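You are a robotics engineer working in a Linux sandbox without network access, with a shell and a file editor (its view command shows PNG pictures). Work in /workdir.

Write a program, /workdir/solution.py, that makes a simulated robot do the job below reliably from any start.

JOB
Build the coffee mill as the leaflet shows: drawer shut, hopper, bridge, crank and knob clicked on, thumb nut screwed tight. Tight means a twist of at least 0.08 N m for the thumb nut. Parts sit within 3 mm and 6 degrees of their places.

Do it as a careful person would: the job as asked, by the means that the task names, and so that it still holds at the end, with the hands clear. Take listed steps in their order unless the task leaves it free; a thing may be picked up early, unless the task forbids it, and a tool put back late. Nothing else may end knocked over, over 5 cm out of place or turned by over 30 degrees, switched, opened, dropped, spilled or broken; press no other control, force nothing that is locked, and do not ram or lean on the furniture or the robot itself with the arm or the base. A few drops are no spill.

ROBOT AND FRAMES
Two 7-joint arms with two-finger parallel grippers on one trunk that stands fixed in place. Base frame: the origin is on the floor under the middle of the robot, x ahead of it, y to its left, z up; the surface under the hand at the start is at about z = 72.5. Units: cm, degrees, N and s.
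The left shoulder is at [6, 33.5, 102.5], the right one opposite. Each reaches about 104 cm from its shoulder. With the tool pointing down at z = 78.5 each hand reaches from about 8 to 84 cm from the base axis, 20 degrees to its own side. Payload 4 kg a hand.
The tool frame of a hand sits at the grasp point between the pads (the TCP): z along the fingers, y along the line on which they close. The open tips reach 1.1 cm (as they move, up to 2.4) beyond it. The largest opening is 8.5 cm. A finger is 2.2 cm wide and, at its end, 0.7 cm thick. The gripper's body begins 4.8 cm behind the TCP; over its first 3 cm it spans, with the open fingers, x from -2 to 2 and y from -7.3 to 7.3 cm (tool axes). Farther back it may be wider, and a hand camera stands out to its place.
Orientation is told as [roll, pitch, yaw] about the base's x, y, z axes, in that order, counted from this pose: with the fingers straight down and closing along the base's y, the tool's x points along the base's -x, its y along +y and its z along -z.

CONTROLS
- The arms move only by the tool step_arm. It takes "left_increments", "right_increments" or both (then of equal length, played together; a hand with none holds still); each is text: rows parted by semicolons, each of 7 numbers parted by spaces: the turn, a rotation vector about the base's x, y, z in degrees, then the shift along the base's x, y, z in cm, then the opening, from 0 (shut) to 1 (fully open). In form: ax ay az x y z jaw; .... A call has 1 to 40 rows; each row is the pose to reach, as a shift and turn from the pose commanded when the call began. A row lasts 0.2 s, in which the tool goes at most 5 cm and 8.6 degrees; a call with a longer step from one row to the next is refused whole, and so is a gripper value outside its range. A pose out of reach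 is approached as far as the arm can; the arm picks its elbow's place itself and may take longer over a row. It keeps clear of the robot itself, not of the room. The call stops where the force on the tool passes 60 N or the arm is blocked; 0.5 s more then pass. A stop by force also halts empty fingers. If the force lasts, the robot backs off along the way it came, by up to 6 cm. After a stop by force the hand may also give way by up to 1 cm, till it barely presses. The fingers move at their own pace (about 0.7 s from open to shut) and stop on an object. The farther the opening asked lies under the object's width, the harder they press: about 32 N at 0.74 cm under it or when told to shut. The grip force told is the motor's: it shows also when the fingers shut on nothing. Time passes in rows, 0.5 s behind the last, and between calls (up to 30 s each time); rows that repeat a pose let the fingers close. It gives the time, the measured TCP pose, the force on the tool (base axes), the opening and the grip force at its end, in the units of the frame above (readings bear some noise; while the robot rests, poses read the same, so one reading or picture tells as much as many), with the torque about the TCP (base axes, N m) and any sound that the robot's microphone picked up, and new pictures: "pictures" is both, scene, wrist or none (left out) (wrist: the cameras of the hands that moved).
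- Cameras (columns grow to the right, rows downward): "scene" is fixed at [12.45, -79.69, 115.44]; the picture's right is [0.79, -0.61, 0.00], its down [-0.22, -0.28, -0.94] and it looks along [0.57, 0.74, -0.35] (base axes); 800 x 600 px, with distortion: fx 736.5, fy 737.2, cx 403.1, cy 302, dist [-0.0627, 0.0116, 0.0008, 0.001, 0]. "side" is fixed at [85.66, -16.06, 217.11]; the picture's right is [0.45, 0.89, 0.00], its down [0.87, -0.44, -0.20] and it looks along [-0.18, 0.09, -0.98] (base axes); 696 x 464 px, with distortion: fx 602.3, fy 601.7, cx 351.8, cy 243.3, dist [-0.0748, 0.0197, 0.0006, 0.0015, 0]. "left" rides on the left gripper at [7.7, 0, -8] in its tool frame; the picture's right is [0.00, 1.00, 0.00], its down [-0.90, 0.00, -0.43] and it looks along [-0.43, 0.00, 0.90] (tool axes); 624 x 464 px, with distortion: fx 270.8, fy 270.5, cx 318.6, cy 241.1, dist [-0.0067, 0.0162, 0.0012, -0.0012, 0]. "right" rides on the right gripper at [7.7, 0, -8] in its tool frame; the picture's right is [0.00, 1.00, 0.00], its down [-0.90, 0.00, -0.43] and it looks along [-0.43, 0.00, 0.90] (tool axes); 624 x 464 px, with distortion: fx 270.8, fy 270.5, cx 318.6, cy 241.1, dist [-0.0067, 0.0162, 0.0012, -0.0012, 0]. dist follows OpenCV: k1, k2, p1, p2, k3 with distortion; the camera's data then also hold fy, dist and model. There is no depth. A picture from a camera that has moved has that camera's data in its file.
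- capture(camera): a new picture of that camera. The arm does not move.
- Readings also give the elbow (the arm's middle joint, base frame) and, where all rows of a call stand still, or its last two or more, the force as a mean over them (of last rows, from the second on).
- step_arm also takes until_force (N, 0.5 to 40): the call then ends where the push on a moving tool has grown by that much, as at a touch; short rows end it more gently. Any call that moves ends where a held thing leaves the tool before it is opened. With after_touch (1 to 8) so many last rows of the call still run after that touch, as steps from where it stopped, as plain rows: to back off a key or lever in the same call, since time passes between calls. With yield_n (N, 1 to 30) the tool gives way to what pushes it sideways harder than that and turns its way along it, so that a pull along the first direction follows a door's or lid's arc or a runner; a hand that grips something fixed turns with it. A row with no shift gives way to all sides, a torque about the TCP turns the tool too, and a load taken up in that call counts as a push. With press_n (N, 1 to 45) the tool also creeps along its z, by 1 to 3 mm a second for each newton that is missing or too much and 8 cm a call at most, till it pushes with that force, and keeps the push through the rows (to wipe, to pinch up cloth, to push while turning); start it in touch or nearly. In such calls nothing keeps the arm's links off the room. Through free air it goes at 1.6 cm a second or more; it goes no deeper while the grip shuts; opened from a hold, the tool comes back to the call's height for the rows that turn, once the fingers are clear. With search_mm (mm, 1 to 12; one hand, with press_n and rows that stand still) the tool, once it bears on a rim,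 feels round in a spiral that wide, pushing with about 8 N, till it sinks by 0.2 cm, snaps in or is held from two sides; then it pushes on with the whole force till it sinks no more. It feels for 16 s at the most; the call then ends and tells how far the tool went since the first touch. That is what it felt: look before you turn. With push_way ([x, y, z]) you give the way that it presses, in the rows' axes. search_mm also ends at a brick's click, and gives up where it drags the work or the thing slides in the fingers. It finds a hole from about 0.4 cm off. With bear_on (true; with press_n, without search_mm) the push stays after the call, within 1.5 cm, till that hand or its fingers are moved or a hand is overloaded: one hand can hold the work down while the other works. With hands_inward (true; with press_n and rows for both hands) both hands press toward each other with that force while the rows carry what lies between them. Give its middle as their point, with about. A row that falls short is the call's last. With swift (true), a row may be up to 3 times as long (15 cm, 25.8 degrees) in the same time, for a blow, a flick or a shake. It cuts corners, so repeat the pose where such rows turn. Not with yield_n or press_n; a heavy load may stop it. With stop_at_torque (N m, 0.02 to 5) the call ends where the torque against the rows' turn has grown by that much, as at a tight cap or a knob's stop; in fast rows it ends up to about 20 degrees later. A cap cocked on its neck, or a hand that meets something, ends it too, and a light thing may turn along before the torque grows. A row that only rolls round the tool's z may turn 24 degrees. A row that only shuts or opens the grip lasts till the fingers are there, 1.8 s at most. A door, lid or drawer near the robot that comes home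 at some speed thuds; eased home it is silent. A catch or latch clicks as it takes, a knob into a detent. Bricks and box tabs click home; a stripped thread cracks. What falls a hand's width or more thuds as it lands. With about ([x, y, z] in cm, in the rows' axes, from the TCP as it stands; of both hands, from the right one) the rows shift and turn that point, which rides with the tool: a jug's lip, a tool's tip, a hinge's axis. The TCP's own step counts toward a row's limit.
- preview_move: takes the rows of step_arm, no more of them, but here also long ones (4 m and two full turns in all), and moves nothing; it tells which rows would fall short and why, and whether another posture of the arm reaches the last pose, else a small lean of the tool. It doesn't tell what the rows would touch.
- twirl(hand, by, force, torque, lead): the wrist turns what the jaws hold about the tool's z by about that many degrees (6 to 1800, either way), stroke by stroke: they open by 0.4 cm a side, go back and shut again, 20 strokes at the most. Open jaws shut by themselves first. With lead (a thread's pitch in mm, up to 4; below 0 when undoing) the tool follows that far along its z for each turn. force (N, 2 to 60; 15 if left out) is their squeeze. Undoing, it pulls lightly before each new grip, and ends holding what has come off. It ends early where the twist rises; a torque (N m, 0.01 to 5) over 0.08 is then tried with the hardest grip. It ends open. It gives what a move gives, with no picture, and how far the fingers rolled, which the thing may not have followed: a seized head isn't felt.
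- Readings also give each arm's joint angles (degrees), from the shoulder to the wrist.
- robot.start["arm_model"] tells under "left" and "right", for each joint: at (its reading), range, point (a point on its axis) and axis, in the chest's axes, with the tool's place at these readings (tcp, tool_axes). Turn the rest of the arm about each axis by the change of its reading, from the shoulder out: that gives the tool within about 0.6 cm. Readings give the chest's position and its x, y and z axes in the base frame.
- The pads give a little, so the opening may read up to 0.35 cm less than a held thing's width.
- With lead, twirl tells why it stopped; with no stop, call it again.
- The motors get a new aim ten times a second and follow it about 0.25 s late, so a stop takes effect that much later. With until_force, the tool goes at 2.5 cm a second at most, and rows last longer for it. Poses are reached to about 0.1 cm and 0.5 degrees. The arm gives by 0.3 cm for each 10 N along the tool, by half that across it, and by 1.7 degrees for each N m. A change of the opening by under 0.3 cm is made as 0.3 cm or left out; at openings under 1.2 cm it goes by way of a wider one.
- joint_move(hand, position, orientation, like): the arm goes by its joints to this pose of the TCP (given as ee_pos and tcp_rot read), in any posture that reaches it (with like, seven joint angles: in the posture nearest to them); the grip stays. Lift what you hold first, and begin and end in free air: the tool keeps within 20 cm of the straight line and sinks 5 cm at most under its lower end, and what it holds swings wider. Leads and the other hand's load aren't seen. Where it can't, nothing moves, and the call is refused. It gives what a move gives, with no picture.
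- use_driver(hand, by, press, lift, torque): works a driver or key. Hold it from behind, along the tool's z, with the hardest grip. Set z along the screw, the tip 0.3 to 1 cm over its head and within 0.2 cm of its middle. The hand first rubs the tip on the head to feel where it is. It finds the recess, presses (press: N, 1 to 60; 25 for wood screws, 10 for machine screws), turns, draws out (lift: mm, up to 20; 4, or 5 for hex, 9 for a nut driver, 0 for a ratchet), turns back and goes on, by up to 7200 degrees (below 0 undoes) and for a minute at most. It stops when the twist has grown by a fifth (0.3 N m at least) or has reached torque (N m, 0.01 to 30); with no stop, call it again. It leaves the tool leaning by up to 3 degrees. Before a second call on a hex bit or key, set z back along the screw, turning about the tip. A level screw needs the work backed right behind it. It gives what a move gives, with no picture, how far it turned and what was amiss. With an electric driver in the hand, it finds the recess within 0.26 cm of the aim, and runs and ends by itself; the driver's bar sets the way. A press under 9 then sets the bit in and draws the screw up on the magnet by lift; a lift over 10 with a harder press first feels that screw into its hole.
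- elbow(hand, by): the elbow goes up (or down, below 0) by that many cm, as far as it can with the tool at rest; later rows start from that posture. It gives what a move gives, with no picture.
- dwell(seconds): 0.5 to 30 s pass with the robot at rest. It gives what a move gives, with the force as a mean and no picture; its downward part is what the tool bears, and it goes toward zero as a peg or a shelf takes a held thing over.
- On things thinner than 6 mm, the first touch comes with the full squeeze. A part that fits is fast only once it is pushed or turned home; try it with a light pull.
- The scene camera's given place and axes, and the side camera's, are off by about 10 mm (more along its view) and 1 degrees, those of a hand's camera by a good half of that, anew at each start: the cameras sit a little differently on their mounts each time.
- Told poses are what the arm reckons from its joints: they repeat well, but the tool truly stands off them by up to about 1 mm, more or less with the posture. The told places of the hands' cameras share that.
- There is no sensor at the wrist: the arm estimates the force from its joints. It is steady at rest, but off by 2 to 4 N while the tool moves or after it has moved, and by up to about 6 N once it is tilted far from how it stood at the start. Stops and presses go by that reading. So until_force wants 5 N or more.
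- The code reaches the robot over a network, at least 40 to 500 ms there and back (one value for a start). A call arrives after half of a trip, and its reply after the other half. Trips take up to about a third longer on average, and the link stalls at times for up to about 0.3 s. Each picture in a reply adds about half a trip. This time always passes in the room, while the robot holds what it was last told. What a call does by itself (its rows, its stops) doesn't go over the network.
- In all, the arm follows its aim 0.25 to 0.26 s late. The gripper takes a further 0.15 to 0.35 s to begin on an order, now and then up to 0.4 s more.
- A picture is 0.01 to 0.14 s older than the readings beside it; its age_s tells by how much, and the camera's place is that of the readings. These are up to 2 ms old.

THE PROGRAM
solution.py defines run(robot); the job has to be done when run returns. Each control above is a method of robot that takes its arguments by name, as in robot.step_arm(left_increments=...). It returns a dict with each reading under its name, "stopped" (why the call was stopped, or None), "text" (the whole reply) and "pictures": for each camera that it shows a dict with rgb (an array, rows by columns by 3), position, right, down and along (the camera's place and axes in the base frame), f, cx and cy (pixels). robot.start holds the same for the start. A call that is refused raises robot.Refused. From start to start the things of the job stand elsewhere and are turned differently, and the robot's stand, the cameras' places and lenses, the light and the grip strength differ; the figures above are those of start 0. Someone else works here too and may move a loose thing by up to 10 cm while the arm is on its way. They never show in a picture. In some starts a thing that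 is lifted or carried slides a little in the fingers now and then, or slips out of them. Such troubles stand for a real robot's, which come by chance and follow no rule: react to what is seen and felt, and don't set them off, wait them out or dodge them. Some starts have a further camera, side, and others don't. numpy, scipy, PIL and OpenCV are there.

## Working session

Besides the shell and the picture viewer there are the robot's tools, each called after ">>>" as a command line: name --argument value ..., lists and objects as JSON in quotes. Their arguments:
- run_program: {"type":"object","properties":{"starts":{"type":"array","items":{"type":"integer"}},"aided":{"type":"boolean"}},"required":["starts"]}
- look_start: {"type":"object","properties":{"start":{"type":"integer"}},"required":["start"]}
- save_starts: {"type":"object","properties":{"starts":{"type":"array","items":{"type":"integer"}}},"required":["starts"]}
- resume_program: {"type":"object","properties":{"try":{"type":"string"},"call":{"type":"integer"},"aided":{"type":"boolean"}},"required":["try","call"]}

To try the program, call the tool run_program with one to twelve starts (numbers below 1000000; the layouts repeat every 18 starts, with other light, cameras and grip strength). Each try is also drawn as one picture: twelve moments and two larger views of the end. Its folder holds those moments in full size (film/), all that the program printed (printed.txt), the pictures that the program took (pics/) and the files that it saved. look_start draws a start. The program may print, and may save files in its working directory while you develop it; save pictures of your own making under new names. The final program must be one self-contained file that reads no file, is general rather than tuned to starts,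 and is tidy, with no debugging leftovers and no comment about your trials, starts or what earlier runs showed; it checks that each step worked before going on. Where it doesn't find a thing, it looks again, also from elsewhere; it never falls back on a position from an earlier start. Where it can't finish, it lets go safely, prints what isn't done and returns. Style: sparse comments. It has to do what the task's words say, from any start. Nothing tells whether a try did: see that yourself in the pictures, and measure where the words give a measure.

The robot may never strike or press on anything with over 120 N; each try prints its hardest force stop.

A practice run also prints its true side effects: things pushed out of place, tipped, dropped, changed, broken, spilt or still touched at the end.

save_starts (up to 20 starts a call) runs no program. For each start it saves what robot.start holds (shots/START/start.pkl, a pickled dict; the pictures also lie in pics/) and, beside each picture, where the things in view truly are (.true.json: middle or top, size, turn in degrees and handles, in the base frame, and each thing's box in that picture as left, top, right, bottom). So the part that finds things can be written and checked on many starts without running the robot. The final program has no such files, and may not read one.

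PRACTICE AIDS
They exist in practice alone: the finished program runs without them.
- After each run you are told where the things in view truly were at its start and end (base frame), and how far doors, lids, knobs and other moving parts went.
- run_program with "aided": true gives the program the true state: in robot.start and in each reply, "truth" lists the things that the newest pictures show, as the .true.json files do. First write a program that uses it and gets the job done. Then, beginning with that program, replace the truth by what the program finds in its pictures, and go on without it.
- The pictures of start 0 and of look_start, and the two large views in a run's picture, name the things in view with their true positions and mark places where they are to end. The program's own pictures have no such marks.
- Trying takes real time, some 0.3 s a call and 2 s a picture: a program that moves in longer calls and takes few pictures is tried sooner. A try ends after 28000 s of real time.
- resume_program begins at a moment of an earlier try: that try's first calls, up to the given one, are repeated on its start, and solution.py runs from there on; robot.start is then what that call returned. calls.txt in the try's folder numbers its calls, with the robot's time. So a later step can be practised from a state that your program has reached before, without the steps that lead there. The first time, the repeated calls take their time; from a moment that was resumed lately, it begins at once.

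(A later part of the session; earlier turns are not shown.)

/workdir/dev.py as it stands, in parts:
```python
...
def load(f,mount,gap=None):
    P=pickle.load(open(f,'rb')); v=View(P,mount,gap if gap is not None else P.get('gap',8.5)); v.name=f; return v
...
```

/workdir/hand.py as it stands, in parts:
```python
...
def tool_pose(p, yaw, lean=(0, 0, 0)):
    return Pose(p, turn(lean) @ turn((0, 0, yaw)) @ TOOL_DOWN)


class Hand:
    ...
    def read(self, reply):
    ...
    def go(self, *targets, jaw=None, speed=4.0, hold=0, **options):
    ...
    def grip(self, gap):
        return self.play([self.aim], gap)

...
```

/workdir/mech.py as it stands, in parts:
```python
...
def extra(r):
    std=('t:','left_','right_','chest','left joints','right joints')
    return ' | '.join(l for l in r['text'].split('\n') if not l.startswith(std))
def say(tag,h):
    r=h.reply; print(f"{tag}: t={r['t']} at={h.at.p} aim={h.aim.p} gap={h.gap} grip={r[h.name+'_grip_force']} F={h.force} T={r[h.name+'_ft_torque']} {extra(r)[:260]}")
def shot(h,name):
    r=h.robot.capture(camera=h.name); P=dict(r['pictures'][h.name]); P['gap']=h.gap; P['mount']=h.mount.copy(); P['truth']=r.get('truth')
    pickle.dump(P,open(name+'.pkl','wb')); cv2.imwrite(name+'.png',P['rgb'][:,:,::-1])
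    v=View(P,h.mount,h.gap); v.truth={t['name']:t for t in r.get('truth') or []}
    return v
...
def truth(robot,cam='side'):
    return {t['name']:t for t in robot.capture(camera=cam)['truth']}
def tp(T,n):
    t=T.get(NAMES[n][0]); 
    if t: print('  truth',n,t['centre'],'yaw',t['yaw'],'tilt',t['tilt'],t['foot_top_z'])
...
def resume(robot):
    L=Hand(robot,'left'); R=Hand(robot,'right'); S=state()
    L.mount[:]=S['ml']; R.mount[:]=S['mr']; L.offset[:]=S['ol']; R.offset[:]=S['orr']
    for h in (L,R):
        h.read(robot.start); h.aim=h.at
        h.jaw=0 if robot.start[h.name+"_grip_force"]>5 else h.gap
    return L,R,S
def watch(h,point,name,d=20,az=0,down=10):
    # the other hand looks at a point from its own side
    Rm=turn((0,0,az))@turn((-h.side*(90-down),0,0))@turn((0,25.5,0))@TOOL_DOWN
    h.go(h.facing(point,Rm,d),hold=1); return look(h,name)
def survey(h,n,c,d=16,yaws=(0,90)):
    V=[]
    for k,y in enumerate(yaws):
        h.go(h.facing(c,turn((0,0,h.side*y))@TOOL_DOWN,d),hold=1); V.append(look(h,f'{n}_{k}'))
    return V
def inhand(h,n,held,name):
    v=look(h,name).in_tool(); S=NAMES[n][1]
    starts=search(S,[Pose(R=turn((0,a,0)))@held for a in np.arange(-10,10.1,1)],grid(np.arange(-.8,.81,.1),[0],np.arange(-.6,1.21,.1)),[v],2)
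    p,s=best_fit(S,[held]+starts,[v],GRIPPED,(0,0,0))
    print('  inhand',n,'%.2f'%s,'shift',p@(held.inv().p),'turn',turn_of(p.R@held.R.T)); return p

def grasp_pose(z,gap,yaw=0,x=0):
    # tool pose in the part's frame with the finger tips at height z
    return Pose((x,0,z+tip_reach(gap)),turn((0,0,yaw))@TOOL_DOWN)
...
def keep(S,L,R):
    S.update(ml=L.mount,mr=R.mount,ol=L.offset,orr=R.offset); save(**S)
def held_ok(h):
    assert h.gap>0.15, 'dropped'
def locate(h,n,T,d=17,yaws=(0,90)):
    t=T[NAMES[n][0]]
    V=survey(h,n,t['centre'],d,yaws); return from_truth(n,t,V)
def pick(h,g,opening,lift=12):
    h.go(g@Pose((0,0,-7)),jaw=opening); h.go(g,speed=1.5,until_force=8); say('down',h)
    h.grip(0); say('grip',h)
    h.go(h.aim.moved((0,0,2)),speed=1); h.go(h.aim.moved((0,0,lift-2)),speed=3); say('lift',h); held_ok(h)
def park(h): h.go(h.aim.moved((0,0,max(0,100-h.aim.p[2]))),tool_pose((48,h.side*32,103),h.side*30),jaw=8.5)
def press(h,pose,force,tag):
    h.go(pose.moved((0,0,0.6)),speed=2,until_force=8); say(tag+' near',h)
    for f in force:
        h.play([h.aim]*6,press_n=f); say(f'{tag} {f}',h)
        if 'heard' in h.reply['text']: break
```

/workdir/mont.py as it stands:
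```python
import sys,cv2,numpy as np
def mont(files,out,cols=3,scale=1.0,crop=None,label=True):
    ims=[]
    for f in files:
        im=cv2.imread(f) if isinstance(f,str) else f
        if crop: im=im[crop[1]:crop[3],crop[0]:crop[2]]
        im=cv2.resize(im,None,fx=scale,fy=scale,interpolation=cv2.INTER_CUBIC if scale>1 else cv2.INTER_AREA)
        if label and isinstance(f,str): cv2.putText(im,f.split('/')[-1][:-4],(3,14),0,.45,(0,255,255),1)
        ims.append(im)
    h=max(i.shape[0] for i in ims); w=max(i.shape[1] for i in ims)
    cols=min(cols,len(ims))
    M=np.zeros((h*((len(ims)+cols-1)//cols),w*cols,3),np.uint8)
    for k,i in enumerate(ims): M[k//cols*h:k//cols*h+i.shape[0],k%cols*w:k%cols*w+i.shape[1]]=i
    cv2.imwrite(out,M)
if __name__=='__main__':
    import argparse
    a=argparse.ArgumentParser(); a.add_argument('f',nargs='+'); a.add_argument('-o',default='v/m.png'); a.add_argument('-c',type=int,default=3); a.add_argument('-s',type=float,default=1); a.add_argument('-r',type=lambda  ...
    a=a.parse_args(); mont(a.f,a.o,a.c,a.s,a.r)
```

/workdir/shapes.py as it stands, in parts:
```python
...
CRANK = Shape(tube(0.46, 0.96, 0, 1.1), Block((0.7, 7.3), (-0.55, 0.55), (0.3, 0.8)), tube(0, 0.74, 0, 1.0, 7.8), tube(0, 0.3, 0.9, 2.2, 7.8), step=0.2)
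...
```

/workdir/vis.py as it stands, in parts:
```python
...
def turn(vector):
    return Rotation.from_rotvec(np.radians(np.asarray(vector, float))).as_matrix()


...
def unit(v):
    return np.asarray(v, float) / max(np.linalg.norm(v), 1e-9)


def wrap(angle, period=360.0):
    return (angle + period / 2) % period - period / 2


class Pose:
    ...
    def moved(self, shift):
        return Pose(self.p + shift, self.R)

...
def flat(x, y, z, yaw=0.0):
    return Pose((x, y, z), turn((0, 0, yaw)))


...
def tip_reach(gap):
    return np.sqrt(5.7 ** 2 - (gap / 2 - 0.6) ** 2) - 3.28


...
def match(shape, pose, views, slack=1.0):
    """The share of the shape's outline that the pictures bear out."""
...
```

```bash
cd /workdir; head -12 runs/021_start11/printed.txt | cut -c1-190; tail -16 runs/021_start11/calls.txt; cd runs/021_start11; python3 ../../mont.py nut_hold.png nut_side.png nut_below.png nut_w1.png nut_w2.png nut_w3.png nut_w4.png -c 4 -r 170,70,470,370 -o ../../v/m.png -s 1.5
```

```text
crank near: t=531.1 at=[59.99 -2.16 91.07] aim=[60.02 -2.17 91.12] gap=1.0 grip=0.1 F=[-1.  -0.7 -0.3] T=[0.25, -0.03, 0.01] 
crank 8: t=533.2 at=[59.99 -2.08 90.57] aim=[59.99 -2.08 90.57] gap=1.0 grip=0.1 F=[-1.9 -1.   8.2] T=[0.11, 0.16, -0.19] 
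crank 12: t=535.4 at=[60.   -2.05 90.57] aim=[60.   -2.05 90.57] gap=1.0 grip=0.6 F=[-3.4 -1.7 12.4] T=[0.16, 0.2, -0.13] 
crank 16: t=537.5 at=[60.   -2.05 90.56] aim=[60.   -2.05 90.56] gap=1.04 grip=0.9 F=[-4.5 -2.5 16.7] T=[0.11, 0.22, -0.14] 
crank 20: t=539.7 at=[60.01 -2.04 90.55] aim=[60.01 -2.04 90.55] gap=1.04 grip=1.8 F=[-5.5 -3.4 20.8] T=[0.11, 0.24, -0.14] 
crank 24: t=541.9 at=[60.01 -2.04 90.54] aim=[60.01 -2.04 90.54] gap=1.08 grip=1.7 F=[-6.2 -4.  23.4] T=[0.1, 0.27, -0.14] 
crank 28: t=544.0 at=[60.   -2.04 90.46] aim=[60.   -2.04 90.46] gap=1.08 grip=2.9 F=[-7.2 -4.6 28. ] T=[0.05, 0.23, -0.04] heard: snap
  truth crank [60.2, -6.2, 88.0] yaw -90.0 tilt 1 [86.9, 89.2]
  truth collar [60.2, -2.3, 86.5] yaw -146.0 tilt 0 [86.1, 86.9]
  truth spindle [60.2, -2.3, 83.5] yaw -90.0 tilt 1 [77.9, 89.1]
  fit nut 0.67 [ 48.84 -20.84  73.34] tilt 0.0 yaw -159.9
down: t=564.5 at=[ 48.79 -20.83  75.9 ] aim=[ 48.84 -20.84  75.93] gap=4.48 grip=0.0 F=[ 0.5 -0.7 -1. ] T=[0.13, 0.19, -0.15] 
322 583.5 s step_arm
323 584.6 s step_arm
324 585.8 s step_arm
325 586.9 s step_arm
326 587.4 s capture
327 588.0 s capture
328 589.4 s step_arm
329 638.4 s twirl
330 638.8 s capture
331 639.5 s capture
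332 700.0 s twirl
333 700.5 s capture
334 701.2 s capture
335 761.1 s twirl
336 761.6 s capture
337 762.3 s capture
```

View /workdir/v/m.png

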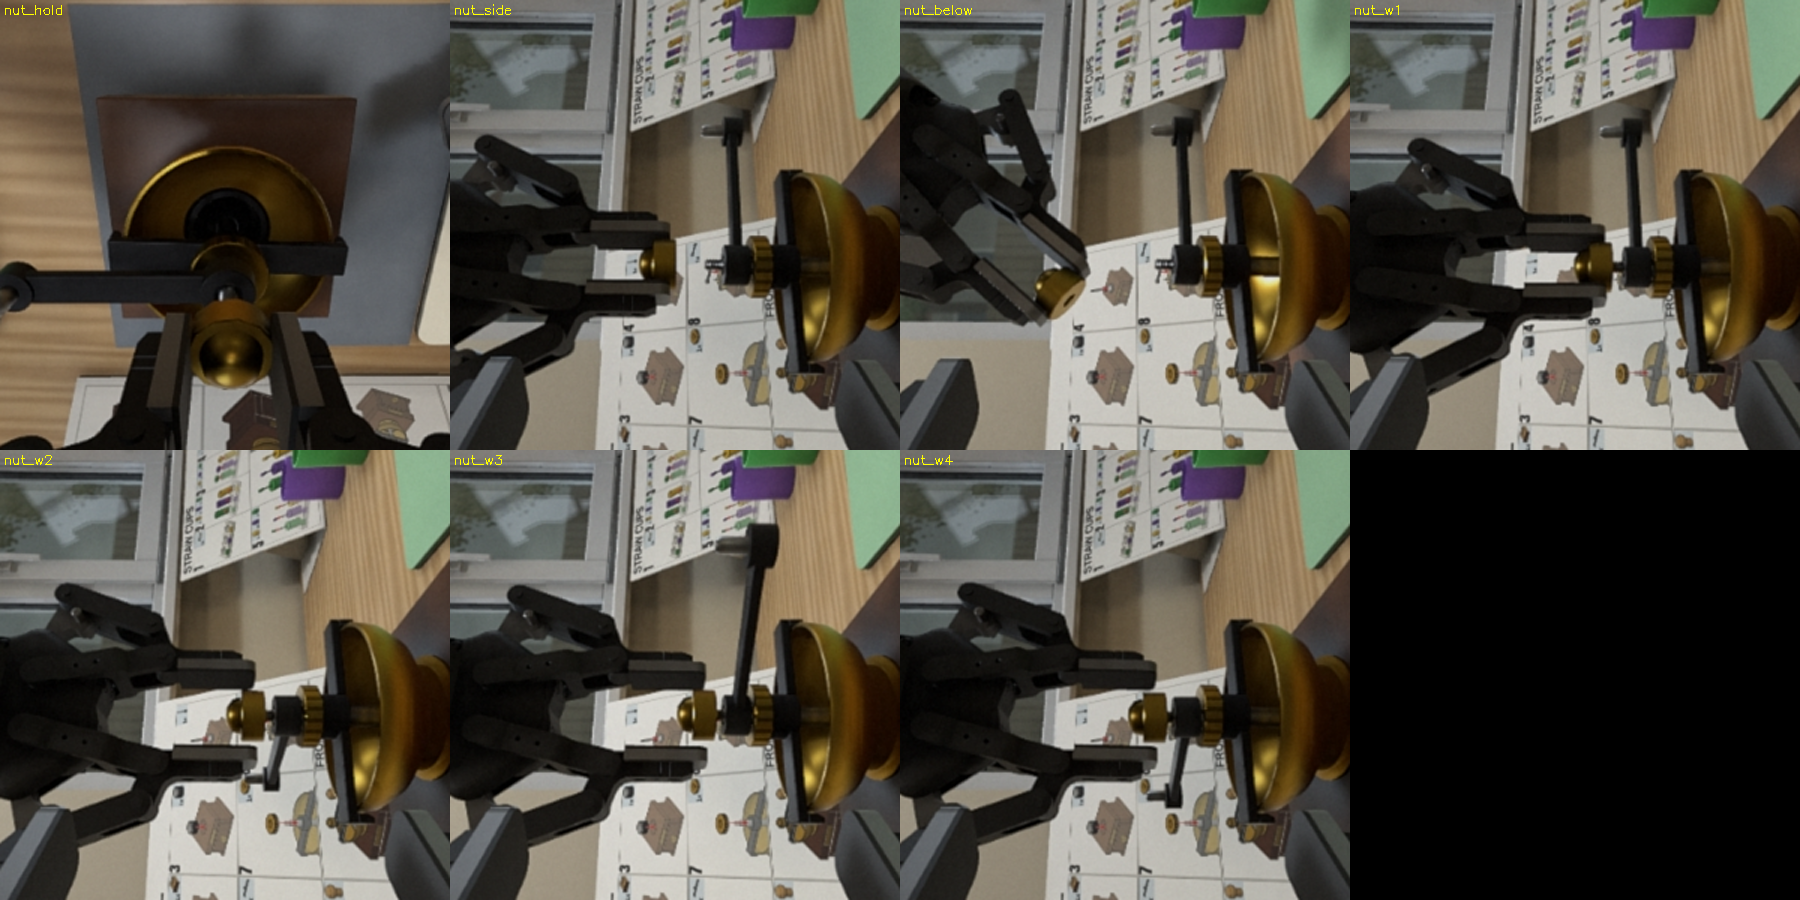

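```bash
cd /workdir; cat > solution.py <<'E'
import sys; sys.path.insert(0,'/workdir')
from mech import *
def run(robot):
    L,R,S=resume(robot); T=S['T']; cr=S['cr']; cl=S['case']
    R.go(R.aim.moved((0,0,0.05)))
    R.grip(4.5); R.go(R.aim.moved((0,0,8)),speed=2); shot(L,'nut_rest'); Tn=truth(robot,'left'); tp(Tn,'nut'); tp(Tn,'crank')
    L.go(L.aim.moved((0,6,10))); park(L)
    Rs=turn((60,0,0))@TOOL_DOWN
    tip=cr@(7.6,-(0.75+1.1+0.2),14.4)
    g=Pose(tip-Rs[:,2]*tip_reach(0),Rs)
    R.go(g@Pose((0,0,-8)),jaw=0); R.go(g,speed=1,until_force=8); say('stop',R)
    shot(R,'stop')
    inh=grasp_pose(0.2,2.34,0)
    g=flat(*cl@(0,0,16.3),90)@inh
    L.go(g.moved((0,0,7)),jaw=4); shot(L,'above'); L.go(g,speed=1,until_force=8); say('on nut',L)
    keep(S,L,R); L.go(L.aim)
    for k in range(5):
        r=L.read(robot.twirl(hand='left',by=720,force=15,torque=0.12,lead=2.0)); say('twirl',L); print(r['stopped'],r['right_wrist_force'])
        shot(R,f'nut_w{k+2}'); Tn=truth(robot,'right'); tp(Tn,'nut'); tp(Tn,'crank'); tp(Tn,'case')
        if 'stop' in extra(r) or 'twist' in extra(r): break
    L.aim=L.at; L.go(L.aim.moved((0,0,8)))
E
```

```text
(no output)
```

>>> resume_program --try "021_start11" --call 328 --aided true

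```text
start 11: the program ran to its end; ended at 813 s after 24 calls; force stops 0; side effects: none; picture: runs/022_start11/film.png
truly, at the start (base frame, cm): coffee mill case middle [63.2, -2.6, 76.6], turned 44.0 degrees; grounds drawer middle [44.5, 17.6, 75.5], turned -143.0 degrees; burr ring middle [48.4, 34.2, 74.8], turned 38.0 degrees; burr spindle middle [68.8, 19.0, 79.1], turned -89.0 degrees; notched collar middle [42.0, -35.2, 73.7], turned -138.0 degrees; bean hopper middle [64.9, -21.4, 75.3], turned -126.0 degrees; bearing bridge middle [59.4, 27.0, 74.3], turned 26.0 degrees; mill crank middle [71.9, -35.0, 74.1], turned -121.0 degrees; thumb nut middle [48.9, -21.0, 74.2], turned -160.0 degrees; crank knob middle [48.1, -29.1, 74.5], turned -125.0 degrees; green prep board middle [56.6, -29.7, 72.9], turned -97.0 degrees; cream prep board middle [58.8, 24.4, 73.4], turned -89.0 degrees; yellow beaker middle [68.5, -50.0, 76.9], turned -90.0 degrees
truly, at the end (base frame, cm): coffee mill case middle [60.4, -2.3, 76.6], turned -90.0 degrees; grounds drawer middle [44.5, 17.6, 75.5], turned -143.0 degrees; burr ring middle [60.2, -2.2, 80.2], turned 42.0 degrees; burr spindle middle [60.1, -2.3, 83.5], turned -90.0 degrees; notched collar middle [60.2, -2.3, 86.5], turned -146.0 degrees; bean hopper middle [60.1, -2.3, 82.7], turned -128.0 degrees; bearing bridge middle [60.1, -2.3, 85.1], turned 88.0 degrees; mill crank middle [60.1, -6.2, 88.0], turned -91.0 degrees; thumb nut middle [60.1, -2.4, 89.1], turned -159.0 degrees; crank knob middle [48.1, -29.1, 74.5], turned -125.0 degrees; green prep board middle [56.6, -29.7, 72.9], turned -97.0 degrees; coffee mill leaflet middle [87.0, 5.9, 85.8], turned -90.0 degrees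; cream prep board middle [58.8, 24.4, 73.4], turned -89.0 degrees; green beaker middle [78.0, -45.5, 76.9], turned -90.0 degrees; yellow beaker middle [68.5, -50.0, 76.9], turned -90.0 degrees
  truth nut [60.1, -2.3, 89.7] yaw -158.0 tilt 0 [88.8, 90.6]
  truth crank [60.1, -6.1, 88.0] yaw -90.0 tilt 0 [86.9, 89.2]
stop: t=608.3 at=[ 57.92 -11.83  87.57] aim=[ 57.96 -11.84  88.1 ] gap=0.0 grip=26.5 F=[-2.2 -1.8 -1.3] T=[0.14, -0.25, -0.7] 
on nut: t=617.8 at=[60.12 -2.3  91.53] aim=[60.05 -2.23 91.45] gap=4.04 grip=0.1 F=[ 1.7 -0.3  1.2] T=[0.25, 0.21, -0.07] 
twirl: t=678.8 at=[60.06 -2.23 91.32] aim=[60.05 -2.23 91.45] gap=3.52 grip=0.1 F=[ 0.1  0.  -0.7] T=[0.02, 0.04, 0.0] fingers rolled: 720.0 | strokes: 6
None [-2.5, -1.1, -0.8]
  truth nut [60.1, -2.4, 89.5] yaw -158.0 tilt 1 [88.6, 90.4]
  truth crank [60.0, -6.2, 88.0] yaw -91.0 tilt 1 [86.8, 89.2]
  truth case [60.4, -2.3, 76.6] yaw -90.0 tilt 0 [72.5, 80.7]
twirl: t=739.0 at=[60.1  -2.29 91.18] aim=[60.05 -2.23 91.45] gap=3.52 grip=0.0 F=[ 1.4 -0.8 -0.3] T=[0.35, 0.3, -0.09] fingers rolled: 720.0 | strokes: 6
None [-2.4, -0.8, -0.5]
  truth nut [60.2, -2.3, 89.3] yaw -159.0 tilt 0 [88.4, 90.2]
  truth crank [60.1, -6.1, 88.0] yaw -92.0 tilt 0 [86.9, 89.2]
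  truth case [60.4, -2.3, 76.6] yaw -90.0 tilt 0 [72.5, 80.7]
twirl: t=809.6 at=[60.09 -2.32 91.02] aim=[60.05 -2.23 91.45] gap=3.52 grip=0.0 F=[ 1.2 -0.5  0.8] T=[0.13, 0.08, -0.09] fingers rolled: 703.0 | strokes: 7 | stopped: the twist at the wrist rose to the torque asked for
the twist at the wrist rose to the torque asked for [-2.1, -0.9, -0.3]
  truth nut [60.1, -2.4, 89.1] yaw -159.0 tilt 1 [88.2, 90.0]
  truth crank [60.1, -6.2, 88.0] yaw -91.0 tilt 1 [86.9, 89.2]
  truth case [60.4, -2.3, 76.6] yaw -90.0 tilt 0 [72.5, 80.7]
```

```bash
cd /workdir; tail -3 runs/022_start11/calls.txt; cat > solution.py <<'E'
import sys; sys.path.insert(0,'/workdir')
from mech import *
def run(robot):
    L,R,S=resume(robot); T=S['T']; cr=S['cr']; cl=S['case']
    R.jaw=0
    L.go(L.aim.moved((0,0,-8)),speed=2)
    for tq in (0.15,0.2):
        r=L.read(robot.twirl(hand='left',by=90,force=15,torque=tq,lead=1.0)); say('twirl',L); print(r['stopped'],r['right_wrist_force'])
        Tn=truth(robot,'right'); tp(Tn,'nut'); tp(Tn,'crank')
    L.aim=L.at; L.go(L.aim.moved((0,0,8))); park(L)
    R.go(R.aim@Pose((0,0,-8))); R.grip(8.5)
    V=survey(R,'pin',cr@(5,0,15.5),15,(0,90))
    ck=fit(CRANK,cr@Pose((0,0,14.4)),V,(.2,.2,.2,.5,.5,5)); print('crank',ck.p,ck.yaw,match(CRANK,ck,V)); pin=ck@(7.8,0,1.0); print('pin',pin)
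    d=locate(R,'knob',T,14,(0,90,45))
    ax=d.R[:,2]; print('axis',ax); ball=d@(0,0,2.3)
    out=unit(ax*(1,1,0)); yaw=np.degrees(np.arctan2(out[1],out[0]))
    # camera on the stem's side
    yaw=wrap(yaw+135)-135
    g=tool_pose(ball+(0,0,tip_reach(2.7)-0.7),yaw)
    inh=d.inv()@g
    pick(R,g,4.5,16)
    held=inhand(R,'knob',inh.inv(),'knob_hold0'); held=inh.inv()
    # upright with the hand leaning to -y
    back=-inh.R[:,2]; a=-90-np.degrees(np.arctan2(back[1],back[0]))
    at=lambda z: flat(*(pin+(0,0,z)),a)@held.inv()
    print(at(0).R)
    R.go(at(4).moved((0,-6,2))); R.go(at(3),hold=1); say('above',R); held_ok(R)
    inhand(R,'knob',inh.inv(),'knob_hold')
    watch(L,pin+(0,0,2.5),'knob_side',22,down=10,az=75)
    S.update(pin=pin,held=held,a=a); keep(S,L,R); R.go(R.aim)
    for z in (1.6,1.2,0.9,0.6,0.3,0):
        r=R.go(at(z),speed=.5,until_force=7); say(f'z {z}',R)
        if z==1.6: shot(L,'knob_w0')
        if r['stopped']: break
    shot(L,'knob_w1'); tp(truth(robot,'left'),'knob')
    R.grip(4.5); R.go(R.aim@Pose((0,0,-8)),speed=2); shot(L,'knob_w2'); Tn=truth(robot,'left'); tp(Tn,'knob'); tp(Tn,'crank')
    g=flat(*(pin+(0,0,3.6)),-90)@grasp_pose(0,0.6)
    R.go(R.aim.moved((0,0,8)),g.moved((0,0,5)),jaw=0.6)
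    press(R,g,(8,12,16,20,24,28,32,38),'knob'); shot(L,'knob_w3')
    R.go(R.aim.moved((0,0,8)),speed=2); Tn=truth(robot,'left'); [tp(Tn,n) for n in ('knob','crank','case','spindle','bridge','hopper')]; shot(L,'knob_w4')
    R.go(R.aim,jaw=8.5)
E
```

```text
350 810.1 s capture
351 810.8 s capture
352 812.3 s step_arm
```

>>> resume_program --try "022_start11" --call 352 --aided true

```text
start 11: the program ran to its end; ended at 939 s after 59 calls; force stops 0; side effects: none; picture: runs/023_start11/film.png
truly, at the start (base frame, cm): coffee mill case middle [63.2, -2.6, 76.6], turned 44.0 degrees; grounds drawer middle [44.5, 17.6, 75.5], turned -143.0 degrees; burr ring middle [48.4, 34.2, 74.8], turned 38.0 degrees; burr spindle middle [68.8, 19.0, 79.1], turned -89.0 degrees; notched collar middle [42.0, -35.2, 73.7], turned -138.0 degrees; bean hopper middle [64.9, -21.4, 75.3], turned -126.0 degrees; bearing bridge middle [59.4, 27.0, 74.3], turned 26.0 degrees; mill crank middle [71.9, -35.0, 74.1], turned -121.0 degrees; thumb nut middle [48.9, -21.0, 74.2], turned -160.0 degrees; crank knob middle [48.1, -29.1, 74.5], turned -125.0 degrees; green prep board middle [56.6, -29.7, 72.9], turned -97.0 degrees; cream prep board middle [58.8, 24.4, 73.4], turned -89.0 degrees; yellow beaker middle [68.5, -50.0, 76.9], turned -90.0 degrees
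truly, at the end (base frame, cm): coffee mill case middle [60.5, -2.3, 76.6], turned -90.0 degrees; grounds drawer middle [44.5, 17.6, 75.5], turned -143.0 degrees; burr ring middle [60.2, -2.2, 80.2], turned 42.0 degrees; burr spindle middle [60.2, -2.3, 83.5], turned -92.0 degrees; notched collar middle [60.1, -2.4, 86.5], turned -146.0 degrees; bean hopper middle [60.2, -2.3, 82.7], turned -128.0 degrees; bearing bridge middle [60.2, -2.3, 85.1], turned 88.0 degrees; mill crank middle [60.0, -6.2, 88.0], turned -93.0 degrees; thumb nut middle [60.2, -2.4, 89.1], turned -161.0 degrees; crank knob middle [46.0, -26.2, 74.5], turned -59.0 degrees; green prep board middle [56.6, -29.7, 72.9], turned -97.0 degrees; coffee mill leaflet middle [87.0, 5.9, 85.8], turned -90.0 degrees; cream prep board middle [58.8, 24.4, 73.4], turned -89.0 degrees; green beaker middle [78.0, -45.5, 76.9], turned -90.0 degrees
2.68 grip=36.6 F=[-1.8 -2.  -0.7] T=[0.2, -0.26, -0.48] right hand out of reach, approached as far as the arm can: row 1 (row 1: joint 7 at its end (1 is at the shoulder); short by 0.4 cm and 2.0 degrees)
z 0.3: t=900.0 at=[ 56.23 -20.88  95.05] aim=[ 56.23 -20.88  95.05] gap=2.68 grip=37.8 F=[-1.7 -1.9 -0.3] T=[0.18, -0.1, -0.59] right hand out of reach, approached as far as the arm can: row 1 (row 1: joint 7 at its end (1 is at the shoulder); short by 0.4 cm and 2.0 degrees)
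z 0: t=901.2 at=[ 56.25 -20.81  94.96] aim=[ 56.25 -20.81  94.96] gap=2.68 grip=37.0 F=[-1.6 -0.6 -1.1] T=[0.12, -0.28, -0.63] right hand out of reach, approached as far as the arm can: row 1 (row 1: joint 7 at its end (1 is at the shoulder); short by 0.4 cm and 2.0 degrees)
  truth knob [56.5, -19.7, 93.6] yaw -88.0 tilt 27 [91.2, 96.0]
  truth knob [46.0, -26.2, 74.5] yaw -59.0 tilt 78 [72.6, 76.5]
  truth crank [60.0, -6.2, 88.0] yaw -91.0 tilt 1 [86.9, 89.2]
knob near: t=915.4 at=[ 59.9  -10.05  94.46] aim=[ 59.9  -10.03  94.51] gap=0.6 grip=0.1 F=[ 0.3 -2.1  0.5] T=[0.14, -0.08, -0.13] 
knob 8: t=917.6 at=[ 59.89 -10.04  92.58] aim=[ 59.89 -10.04  92.58] gap=0.6 grip=0.1 F=[-0.4 -2.1 -0.2] T=[0.13, 0.22, -0.29] 
knob 12: t=919.7 at=[ 59.87 -10.08  90.22] aim=[ 59.87 -10.08  90.22] gap=0.68 grip=2.7 F=[-0.9 -2.4  2.3] T=[0.0, -0.06, 0.03] 
knob 16: t=921.9 at=[ 59.9  -10.13  90.15] aim=[ 59.9  -10.13  90.15] gap=0.68 grip=2.3 F=[-2.7 -4.3 16.5] T=[-0.01, 0.04, 0.14] 
knob 20: t=924.0 at=[ 59.91 -10.13  90.13] aim=[ 59.91 -10.13  90.13] gap=0.68 grip=2.1 F=[-3.3 -4.9 21. ] T=[-0.01, 0.04, 0.15] 
knob 24: t=926.2 at=[ 59.91 -10.13  90.13] aim=[ 59.91 -10.13  90.13] gap=0.68 grip=1.5 F=[-2.7 -5.9 24. ] T=[-0.03, 0.05, 0.15] 
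knob 28: t=928.3 at=[ 59.93 -10.13  90.12] aim=[ 59.93 -10.13  90.12] gap=0.68 grip=1.8 F=[-3.1 -6.2 27.1] T=[-0.04, 0.07, 0.19] 
knob 32: t=930.5 at=[ 59.95 -10.13  90.11] aim=[ 59.95 -10.13  90.11] gap=0.68 grip=2.2 F=[-3.8 -7.  31.6] T=[-0.04, 0.11, 0.23] 
knob 38: t=932.6 at=[ 60.02 -10.11  90.1 ] aim=[ 60.02 -10.11  90.1 ] gap=0.68 grip=2.1 F=[-4.9 -8.3 38.9] T=[-0.04, 0.17, 0.29] 
  truth knob [46.0, -26.2, 74.5] yaw -59.0 tilt 78 [72.6, 76.5]
  truth crank [60.0, -6.2, 88.0] yaw -93.0 tilt 1 [86.9, 89.2]
  truth case [60.5, -2.3, 76.6] yaw -90.0 tilt 0 [72.5, 80.7]
  truth spindle [60.2, -2.3, 83.5] yaw -92.0 tilt 1 [77.9, 89.1]
  truth bridge [60.2, -2.3, 85.1] yaw 88.0 tilt 0 [84.0, 86.1]
  truth hopper [60.2, -2.3, 82.7] yaw -128.0 tilt 0 [80.7, 84.7]
```

```bash
cd /workdir; head -32 runs/023_start11/printed.txt | cut -c1-250; sed -n 352,392p runs/023_start11/calls.txt | tr '\n' ';'
```

```text
twirl: t=826.3 at=[60.16 -2.33 91.07] aim=[60.02 -2.3  91.03] gap=3.56 grip=0.1 F=[ 2.2  0.7 -1.1] T=[0.0, 0.32, -0.06] fingers rolled: 2.0 | strokes: 2 | stopped: the twist at the wrist rose to the torque asked for
the twist at the wrist rose to the torque asked for [-2.3, -1.0, -0.2]
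  truth nut [60.2, -2.4, 89.1] yaw -160.0 tilt 0 [88.2, 90.0]
  truth crank [60.1, -6.2, 88.0] yaw -91.0 tilt 0 [86.9, 89.2]
twirl: t=838.5 at=[60.17 -2.3  91.11] aim=[60.02 -2.3  91.03] gap=3.6 grip=0.2 F=[ 1.8  0.8 -1.3] T=[-0.12, 0.25, -0.05] fingers rolled: 2.0 | strokes: 2 | stopped: the twist at the wrist rose to the torque asked for
the twist at the wrist rose to the torque asked for [-1.4, -1.2, -0.9]
  truth nut [60.1, -2.4, 89.1] yaw -159.0 tilt 0 [88.2, 90.0]
  truth crank [60.0, -6.2, 88.0] yaw -91.0 tilt 1 [86.9, 89.2]
crank [60.07 -2.23 86.87] -91.30068861983348 0.4502721652051053
pin [ 59.9  -10.03  87.9 ]
  fit knob 0.64 [ 46.39 -28.7   74.12] tilt 77.0 yaw -131.2
axis [ 0.97 -0.13  0.22]
down: t=875.2 at=[ 48.64 -28.98  76.3 ] aim=[ 48.61 -29.01  76.31] gap=4.52 grip=0.0 F=[-1.4 -2.1  0.2] T=[0.21, -0.2, -0.13] 
grip: t=877.5 at=[ 48.64 -28.99  76.32] aim=[ 48.61 -29.01  76.31] gap=2.68 grip=37.1 F=[-1.4 -2.2  0.3] T=[0.24, -0.28, -0.05] 
lift: t=880.8 at=[ 48.61 -28.98  92.39] aim=[ 48.61 -29.01  92.31] gap=2.68 grip=37.2 F=[ 0.3 -1.7 -2.3] T=[0.02, 0.21, -0.26] 
  inhand knob 0.73 shift [ 0.19  0.04 -0.07] turn [-0.14 -2.22  0.11]
[[ 0.   -1.   -0.  ]
 [-0.22 -0.    0.97]
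 [-0.97 -0.   -0.22]]
above: t=886.6 at=[ 56.29 -21.14  95.16] aim=[ 56.29 -21.14  95.16] gap=2.68 grip=36.7 F=[-2.  -2.2 -1. ] T=[0.21, -0.21, -0.65] right hand out of reach, approached as far as the arm can: row 1 (row 1: joint 7 at its end (1 is at the shoulder); short
  inhand knob 0.58 shift [ 0.65  0.03 -0.24] turn [ -0.09 -13.35   0.08]
z 1.6: t=894.8 at=[ 56.35 -21.11  95.18] aim=[ 56.35 -21.11  95.18] gap=2.68 grip=36.8 F=[-2.6 -1.8 -1. ] T=[0.14, -0.28, -0.48] right hand out of reach, approached as far as the arm can: row 1 (row 1: joint 7 at its end (1 is at the shoulder); short
z 1.2: t=896.6 at=[ 56.28 -21.08  95.13] aim=[ 56.28 -21.08  95.13] gap=2.68 grip=36.7 F=[-2.1 -2.1 -1.3] T=[0.19, -0.36, -0.53] right hand out of reach, approached as far as the arm can: row 1 (row 1: joint 7 at its end (1 is at the shoulder); short
z 0.9: t=897.7 at=[ 56.35 -20.99  95.08] aim=[ 56.35 -20.99  95.08] gap=2.68 grip=36.5 F=[-2.1 -1.8 -0.6] T=[-0.04, -0.29, -0.56] right hand out of reach, approached as far as the arm can: row 1 (row 1: joint 7 at its end (1 is at the shoulder); shor
z 0.6: t=898.9 at=[ 56.34 -20.93  95.08] aim=[ 56.34 -20.93  95.08] gap=2.68 grip=36.6 F=[-1.8 -2.  -0.7] T=[0.2, -0.26, -0.48] right hand out of reach, approached as far as the arm can: row 1 (row 1: joint 7 at its end (1 is at the shoulder); short 
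z 0.3: t=900.0 at=[ 56.23 -20.88  95.05] aim=[ 56.23 -20.88  95.05] gap=2.68 grip=37.8 F=[-1.7 -1.9 -0.3] T=[0.18, -0.1, -0.59] right hand out of reach, approached as far as the arm can: row 1 (row 1: joint 7 at its end (1 is at the shoulder); short 
z 0: t=901.2 at=[ 56.25 -20.81  94.96] aim=[ 56.25 -20.81  94.96] gap=2.68 grip=37.0 F=[-1.6 -0.6 -1.1] T=[0.12, -0.28, -0.63] right hand out of reach, approached as far as the arm can: row 1 (row 1: joint 7 at its end (1 is at the shoulder); short b
  truth knob [56.5, -19.7, 93.6] yaw -88.0 tilt 27 [91.2, 96.0]
  truth knob [46.0, -26.2, 74.5] yaw -59.0 tilt 78 [72.6, 76.5]
  truth crank [60.0, -6.2, 88.0] yaw -91.0 tilt 1 [86.9, 89.2]
knob near: t=915.4 at=[ 59.9  -10.05  94.46] aim=[ 59.9  -10.03  94.51] gap=0.6 grip=0.1 F=[ 0.3 -2.1  0.5] T=[0.14, -0.08, -0.13] 
knob 8: t=917.6 at=[ 59.89 -10.04  92.58] aim=[ 59.89 -10.04  92.58] gap=0.6 grip=0.1 F=[-0.4 -2.1 -0.2] T=[0.13, 0.22, -0.29] 
352 812.3 s step_arm;353 814.1 s step_arm;354 826.3 s twirl;355 826.7 s capture;356 838.5 s twirl;357 839.0 s capture;358 841.1 s step_arm;359 844.9 s step_arm;360 846.5 s step_arm;361 848.6 s step_arm;362 852.1 s step_arm;363 852.6 s capture;364 857.1 s step_arm;365 857.6 s capture;366 861.4 s step_arm;367 861.9 s capture;368 865.6 s step_arm;369 866.1 s capture;370 868.7 s step_arm;371 869.1 s capture;372 871.5 s step_arm;373 875.2 s step_arm;374 877.5 s step_arm;375 878.9 s step_arm;376 880.8 s step_arm;377 881.2 s capture;378 885.4 s step_arm;379 886.6 s step_arm;380 887.0 s capture;381 891.8 s step_arm;382 892.2 s capture;383 893.6 s step_arm;384 894.8 s step_arm;385 895.2 s capture;386 896.6 s step_arm;387 897.7 s step_arm;388 898.9 s step_arm;389 900.0 s step_arm;390 901.2 s step_arm;391 901.6 s capture;392 902.3 s capture;
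```

```bash
cd /workdir; python3 - <<'E'
import pickle,pprint
d=pickle.load(open('shots/0/start.pkl','rb'))
print([k for k in d])
import json
print(json.dumps(d['arm_model'],default=str)[:3000])
for s in range(18):
    d=pickle.load(open(f'shots/{s}/start.pkl','rb')); print(s,d['chest position'],d['chest axes'][0],d['left_ee_pos'],d['left_joint angles'],d['right_ee_pos'],d['right_joint angles'],d['right_tcp_rot'])
E
```

```text
['stopped', 'text', 't', 'left_ee_pos', 'left_tcp_rot', 'left_wrist_force', 'left_ft_torque', 'left_finger_gap', 'left_grip_force', 'left_joint angles', 'left_elbow', 'right_ee_pos', 'right_tcp_rot', 'right_wrist_force', 'right_ft_torque', 'right_finger_gap', 'right_grip_force', 'right_joint angles', 'right_elbow', 'chest position', 'chest axes', 'pictures', 'arm_model']
{"left": {"at": [3.82, 15.99, -29.08, 81.12, 7.74, 84.85, 147.32], "range": [[-175.0, 175.0], [-126.0, 126.0], [-175.0, 175.0], [2.0, 145.0], [-175.0, 175.0], [-117.0, 117.0], [-175.0, 175.0]], "point": [[6.0, 33.0, -12.84], [6.04, 33.54, 0.0], [11.86, 33.79, 20.22], [17.31, 32.86, 40.53], [34.45, 21.13, 38.76], [43.33, 15.42, 37.81], [43.32, 15.41, 21.06]], "axis": [[0.0, 0.0, -1.0], [0.0667, 0.9978, 0.0], [0.2748, -0.0184, 0.9613], [0.5245, 0.8408, -0.1339], [0.8386, -0.5373, -0.0894], [0.5395, 0.842, 0.0002], [0.0004, 0.0, -1.0]], "slides": [false, false, false, false, false, false, false], "tcp": [43.33, 15.41, 6.86], "tool_axes": [[-1.0, -0.0005, -0.0004], [-0.0005, 1.0, 0.0], [0.0004, 0.0, -1.0]]}, "right": {"at": [-21.93, 32.98, -62.15, 82.26, 29.09, 81.94, 139.69], "range": [[-175.0, 175.0], [-126.0, 126.0], [-175.0, 175.0], [2.0, 145.0], [-175.0, 175.0], [-117.0, 117.0], [-175.0, 175.0]], "point": [[6.0, -33.0, -12.84], [5.8, -33.5, 0.0], [16.18, -38.37, 17.65], [26.48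, -42.19, 35.6], [41.9, -28.39, 33.01], [49.89, -21.6, 31.54], [49.9, -21.57, 14.8]], "axis": [[0.0, 0.0, 1.0], [0.3735, 0.9276, 0.0], [-0.5049, 0.2033, -0.8389], [-0.5136, 0.7103, 0.4813], [-0.7554, -0.6404, 0.1389], [-0.6466, 0.7628, -0.0002], [-0.0011, -0.0008, 1.0]], "slides": [false, false, false, false, false, false, false], "tcp": [49.91, -21.56, 0.59], "tool_axes": [[-1.0, 0.0004, -0.0011], [0.0004, 1.0, 0.0008], [0.0011, 0.0008, -1.0]]}}
0 [-0.01, 0.0, 102.49] [1.0, 0.0004, 0.0] [43.33, 15.41, 109.34] [3.8, 16.0, -29.1, 81.1, 7.7, 84.8, 147.3] [49.91, -21.53, 103.08] [-21.9, 33.0, -62.2, 82.3, 29.1, 81.9, 139.7] [0.0, -0.1, 0.0]
1 [0.02, 0.0, 102.47] [1.0, 0.0004, 0.0] [44.16, 12.78, 110.09] [7.3, 18.9, -30.1, 76.2, 9.3, 87.4, 143.6] [48.62, -24.24, 106.19] [-28.4, 30.6, -66.9, 81.4, 28.0, 85.9, 142.7] [0.0, -0.1, 0.1]
2 [-0.0, 0.0, 102.5] [1.0, 0.0004, 0.0] [52.51, 34.08, 100.68] [36.4, 32.4, 62.8, 85.9, -29.0, 79.4, -151.9] [43.16, -15.97, 110.33] [-0.6, 15.9, -34.7, 80.2, 9.3, 86.4, 146.5] [-0.2, -0.3, 0.1]
3 [0.0, 0.02, 102.48] [1.0, 0.0004, 0.0] [45.31, 7.63, 108.54] [20.6, 22.9, -19.3, 71.8, 7.3, 86.6, 141.1] [46.16, -28.7, 108.93] [-41.1, 30.1, -78.4, 82.6, 29.5, 90.6, 144.8] [0.0, -0.1, 0.0]
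4 [-0.0, -0.01, 102.48] [1.0, 0.0004, 0.0] [51.57, 17.28, 103.51] [-8.7, 31.8, -48.2, 76.0, 23.4, 82.2, 141.8] [47.97, -25.58, 104.1] [-33.1, 33.0, -72.2, 86.0, 31.5, 83.8, 140.2] [0.0, 0.0, 0.0]
5 [-0.0, 0.0, 102.47] [1.0, 0.0, 0.0] [50.43, 20.26, 103.95] [-8.2, 26.2, -38.0, 79.7, 16.0, 79.5, 150.1] [51.2, -18.17, 101.42] [-10.2, 31.7, -47.6, 80.2, 23.4, 78.2, 142.2] [0.0, 0.0, 0.0]
6 [0.01, 0.0, 102.47] [1.0, 0.0004, 0.0] [43.86, 13.68, 107.13] [6.0, 18.4, -29.4, 82.2, 8.9, 81.9, 144.5] [50.31, -20.52, 103.35] [-17.2, 31.2, -55.3, 80.6, 25.6, 81.4, 142.2] [-0.1, 0.0, 0.2]
7 [-0.0, -0.01, 102.47] [1.0, 0.0004, 0.0] [52.42, 14.25, 103.08] [-0.5, 32.5, -40.1, 72.6, 20.4, 81.9, 142.1] [49.54, -22.44, 101.26] [-24.3, 33.8, -63.6, 85.8, 30.5, 79.2, 138.8] [0.0, -0.1, 0.0]
8 [0.0, -0.02, 102.49] [1.0, 0.0004, 0.0] [49.0, 23.52, 104.12] [-3.6, 20.4, -22.9, 84.1, 8.0, 77.1, 160.1] [41.91, -18.9, 110.17] [-16.5, 15.5, -50.2, 84.0, 11.9, 85.9, 146.5] [0.0, -0.1, 0.0]
9 [-0.01, 0.0, 102.47] [1.0, 0.0004, 0.0] [51.39, 17.73, 103.73] [-4.5, 28.8, -38.4, 76.4, 17.6, 80.8, 146.7] [41.5, -19.8, 109.63] [-29.7, 21.6, -71.9, 85.8, 20.6, 87.3, 138.2] [0.0, -0.1, 0.1]
10 [0.01, 0.01, 102.46] [1.0, 0.0004, 0.0] [52.21, 15.4, 100.26] [-3.0, 33.0, -41.1, 77.8, 21.5, 77.0, 141.6] [45.86, -29.2, 109.7] [-42.4, 29.1, -78.5, 82.0, 28.4, 91.3, 146.3] [0.2, -0.1, 0.0]
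11 [0.0, 0.01, 102.48] [1.0, 0.0, 0.0] [42.52, 17.57, 110.8] [0.4, 13.5, -29.3, 81.5, 6.6, 86.8, 150.4] [50.05, -21.17, 104.55] [-18.2, 30.1, -55.4, 79.7, 24.5, 82.8, 143.5] [0.0, 0.0, 0.0]
12 [0.0, 0.01, 102.47] [1.0, 0.0004, 0.0] [50.01, 29.14, 101.31] [-27.7, 27.8, -50.5, 87.0, 21.8, 75.5, 154.9] [45.53, -6.41, 110.91] [25.4, 23.4, -13.9, 66.0, 5.4, 91.1, 141.8] [0.1, 0.0, -0.1]
13 [-0.01, 0.0, 102.49] [1.0, 0.0, 0.0] [50.09, 21.1, 104.94] [-12.0, 26.1, -42.8, 79.4, 17.6, 81.2, 149.5] [50.38, -20.35, 103.79] [-16.4, 30.7, -54.1, 79.8, 24.7, 81.8, 142.8] [0.0, -0.1, 0.0]
14 [0.01, 0.01, 102.48] [1.0, 0.0004, 0.0] [44.08, 13.16, 106.23] [9.1, 18.7, -25.9, 83.0, 8.2, 80.3, 144.8] [47.02, -27.33, 109.11] [-38.0, 33.8, -82.0, 80.5, 33.5, 93.4, 139.9] [0.0, -0.1, 0.0]
15 [-0.01, -0.01, 102.47] [1.0, 0.0, 0.0] [46.41, 39.99, 105.26] [32.0, 19.5, 58.6, 90.2, -16.9, 79.7, -151.8] [45.03, -9.25, 109.32] [17.0, 21.5, -22.0, 72.8, 7.9, 87.2, 142.0] [0.0, 0.0, 0.0]
16 [-0.0, -0.0, 102.49] [1.0, 0.0004, 0.0] [49.31, 37.59, 106.99] [33.9, 23.9, 61.3, 82.9, -20.9, 85.3, -153.1] [37.43, -3.82, 102.08] [38.3, 18.1, -6.0, 89.6, 2.0, 72.4, 135.4] [0.0, 0.0, 0.0]
17 [0.01, 0.0, 102.47] [1.0, 0.0, 0.0] [49.62, 29.64, 108.88] [-33.2, 28.3, -62.9, 76.7, 25.0, 89.5, 153.2] [43.1, -16.05, 110.45] [-3.0, 16.5, -38.0, 79.9, 10.3, 87.0, 145.7] [-0.2, -0.1, 0.1]
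```

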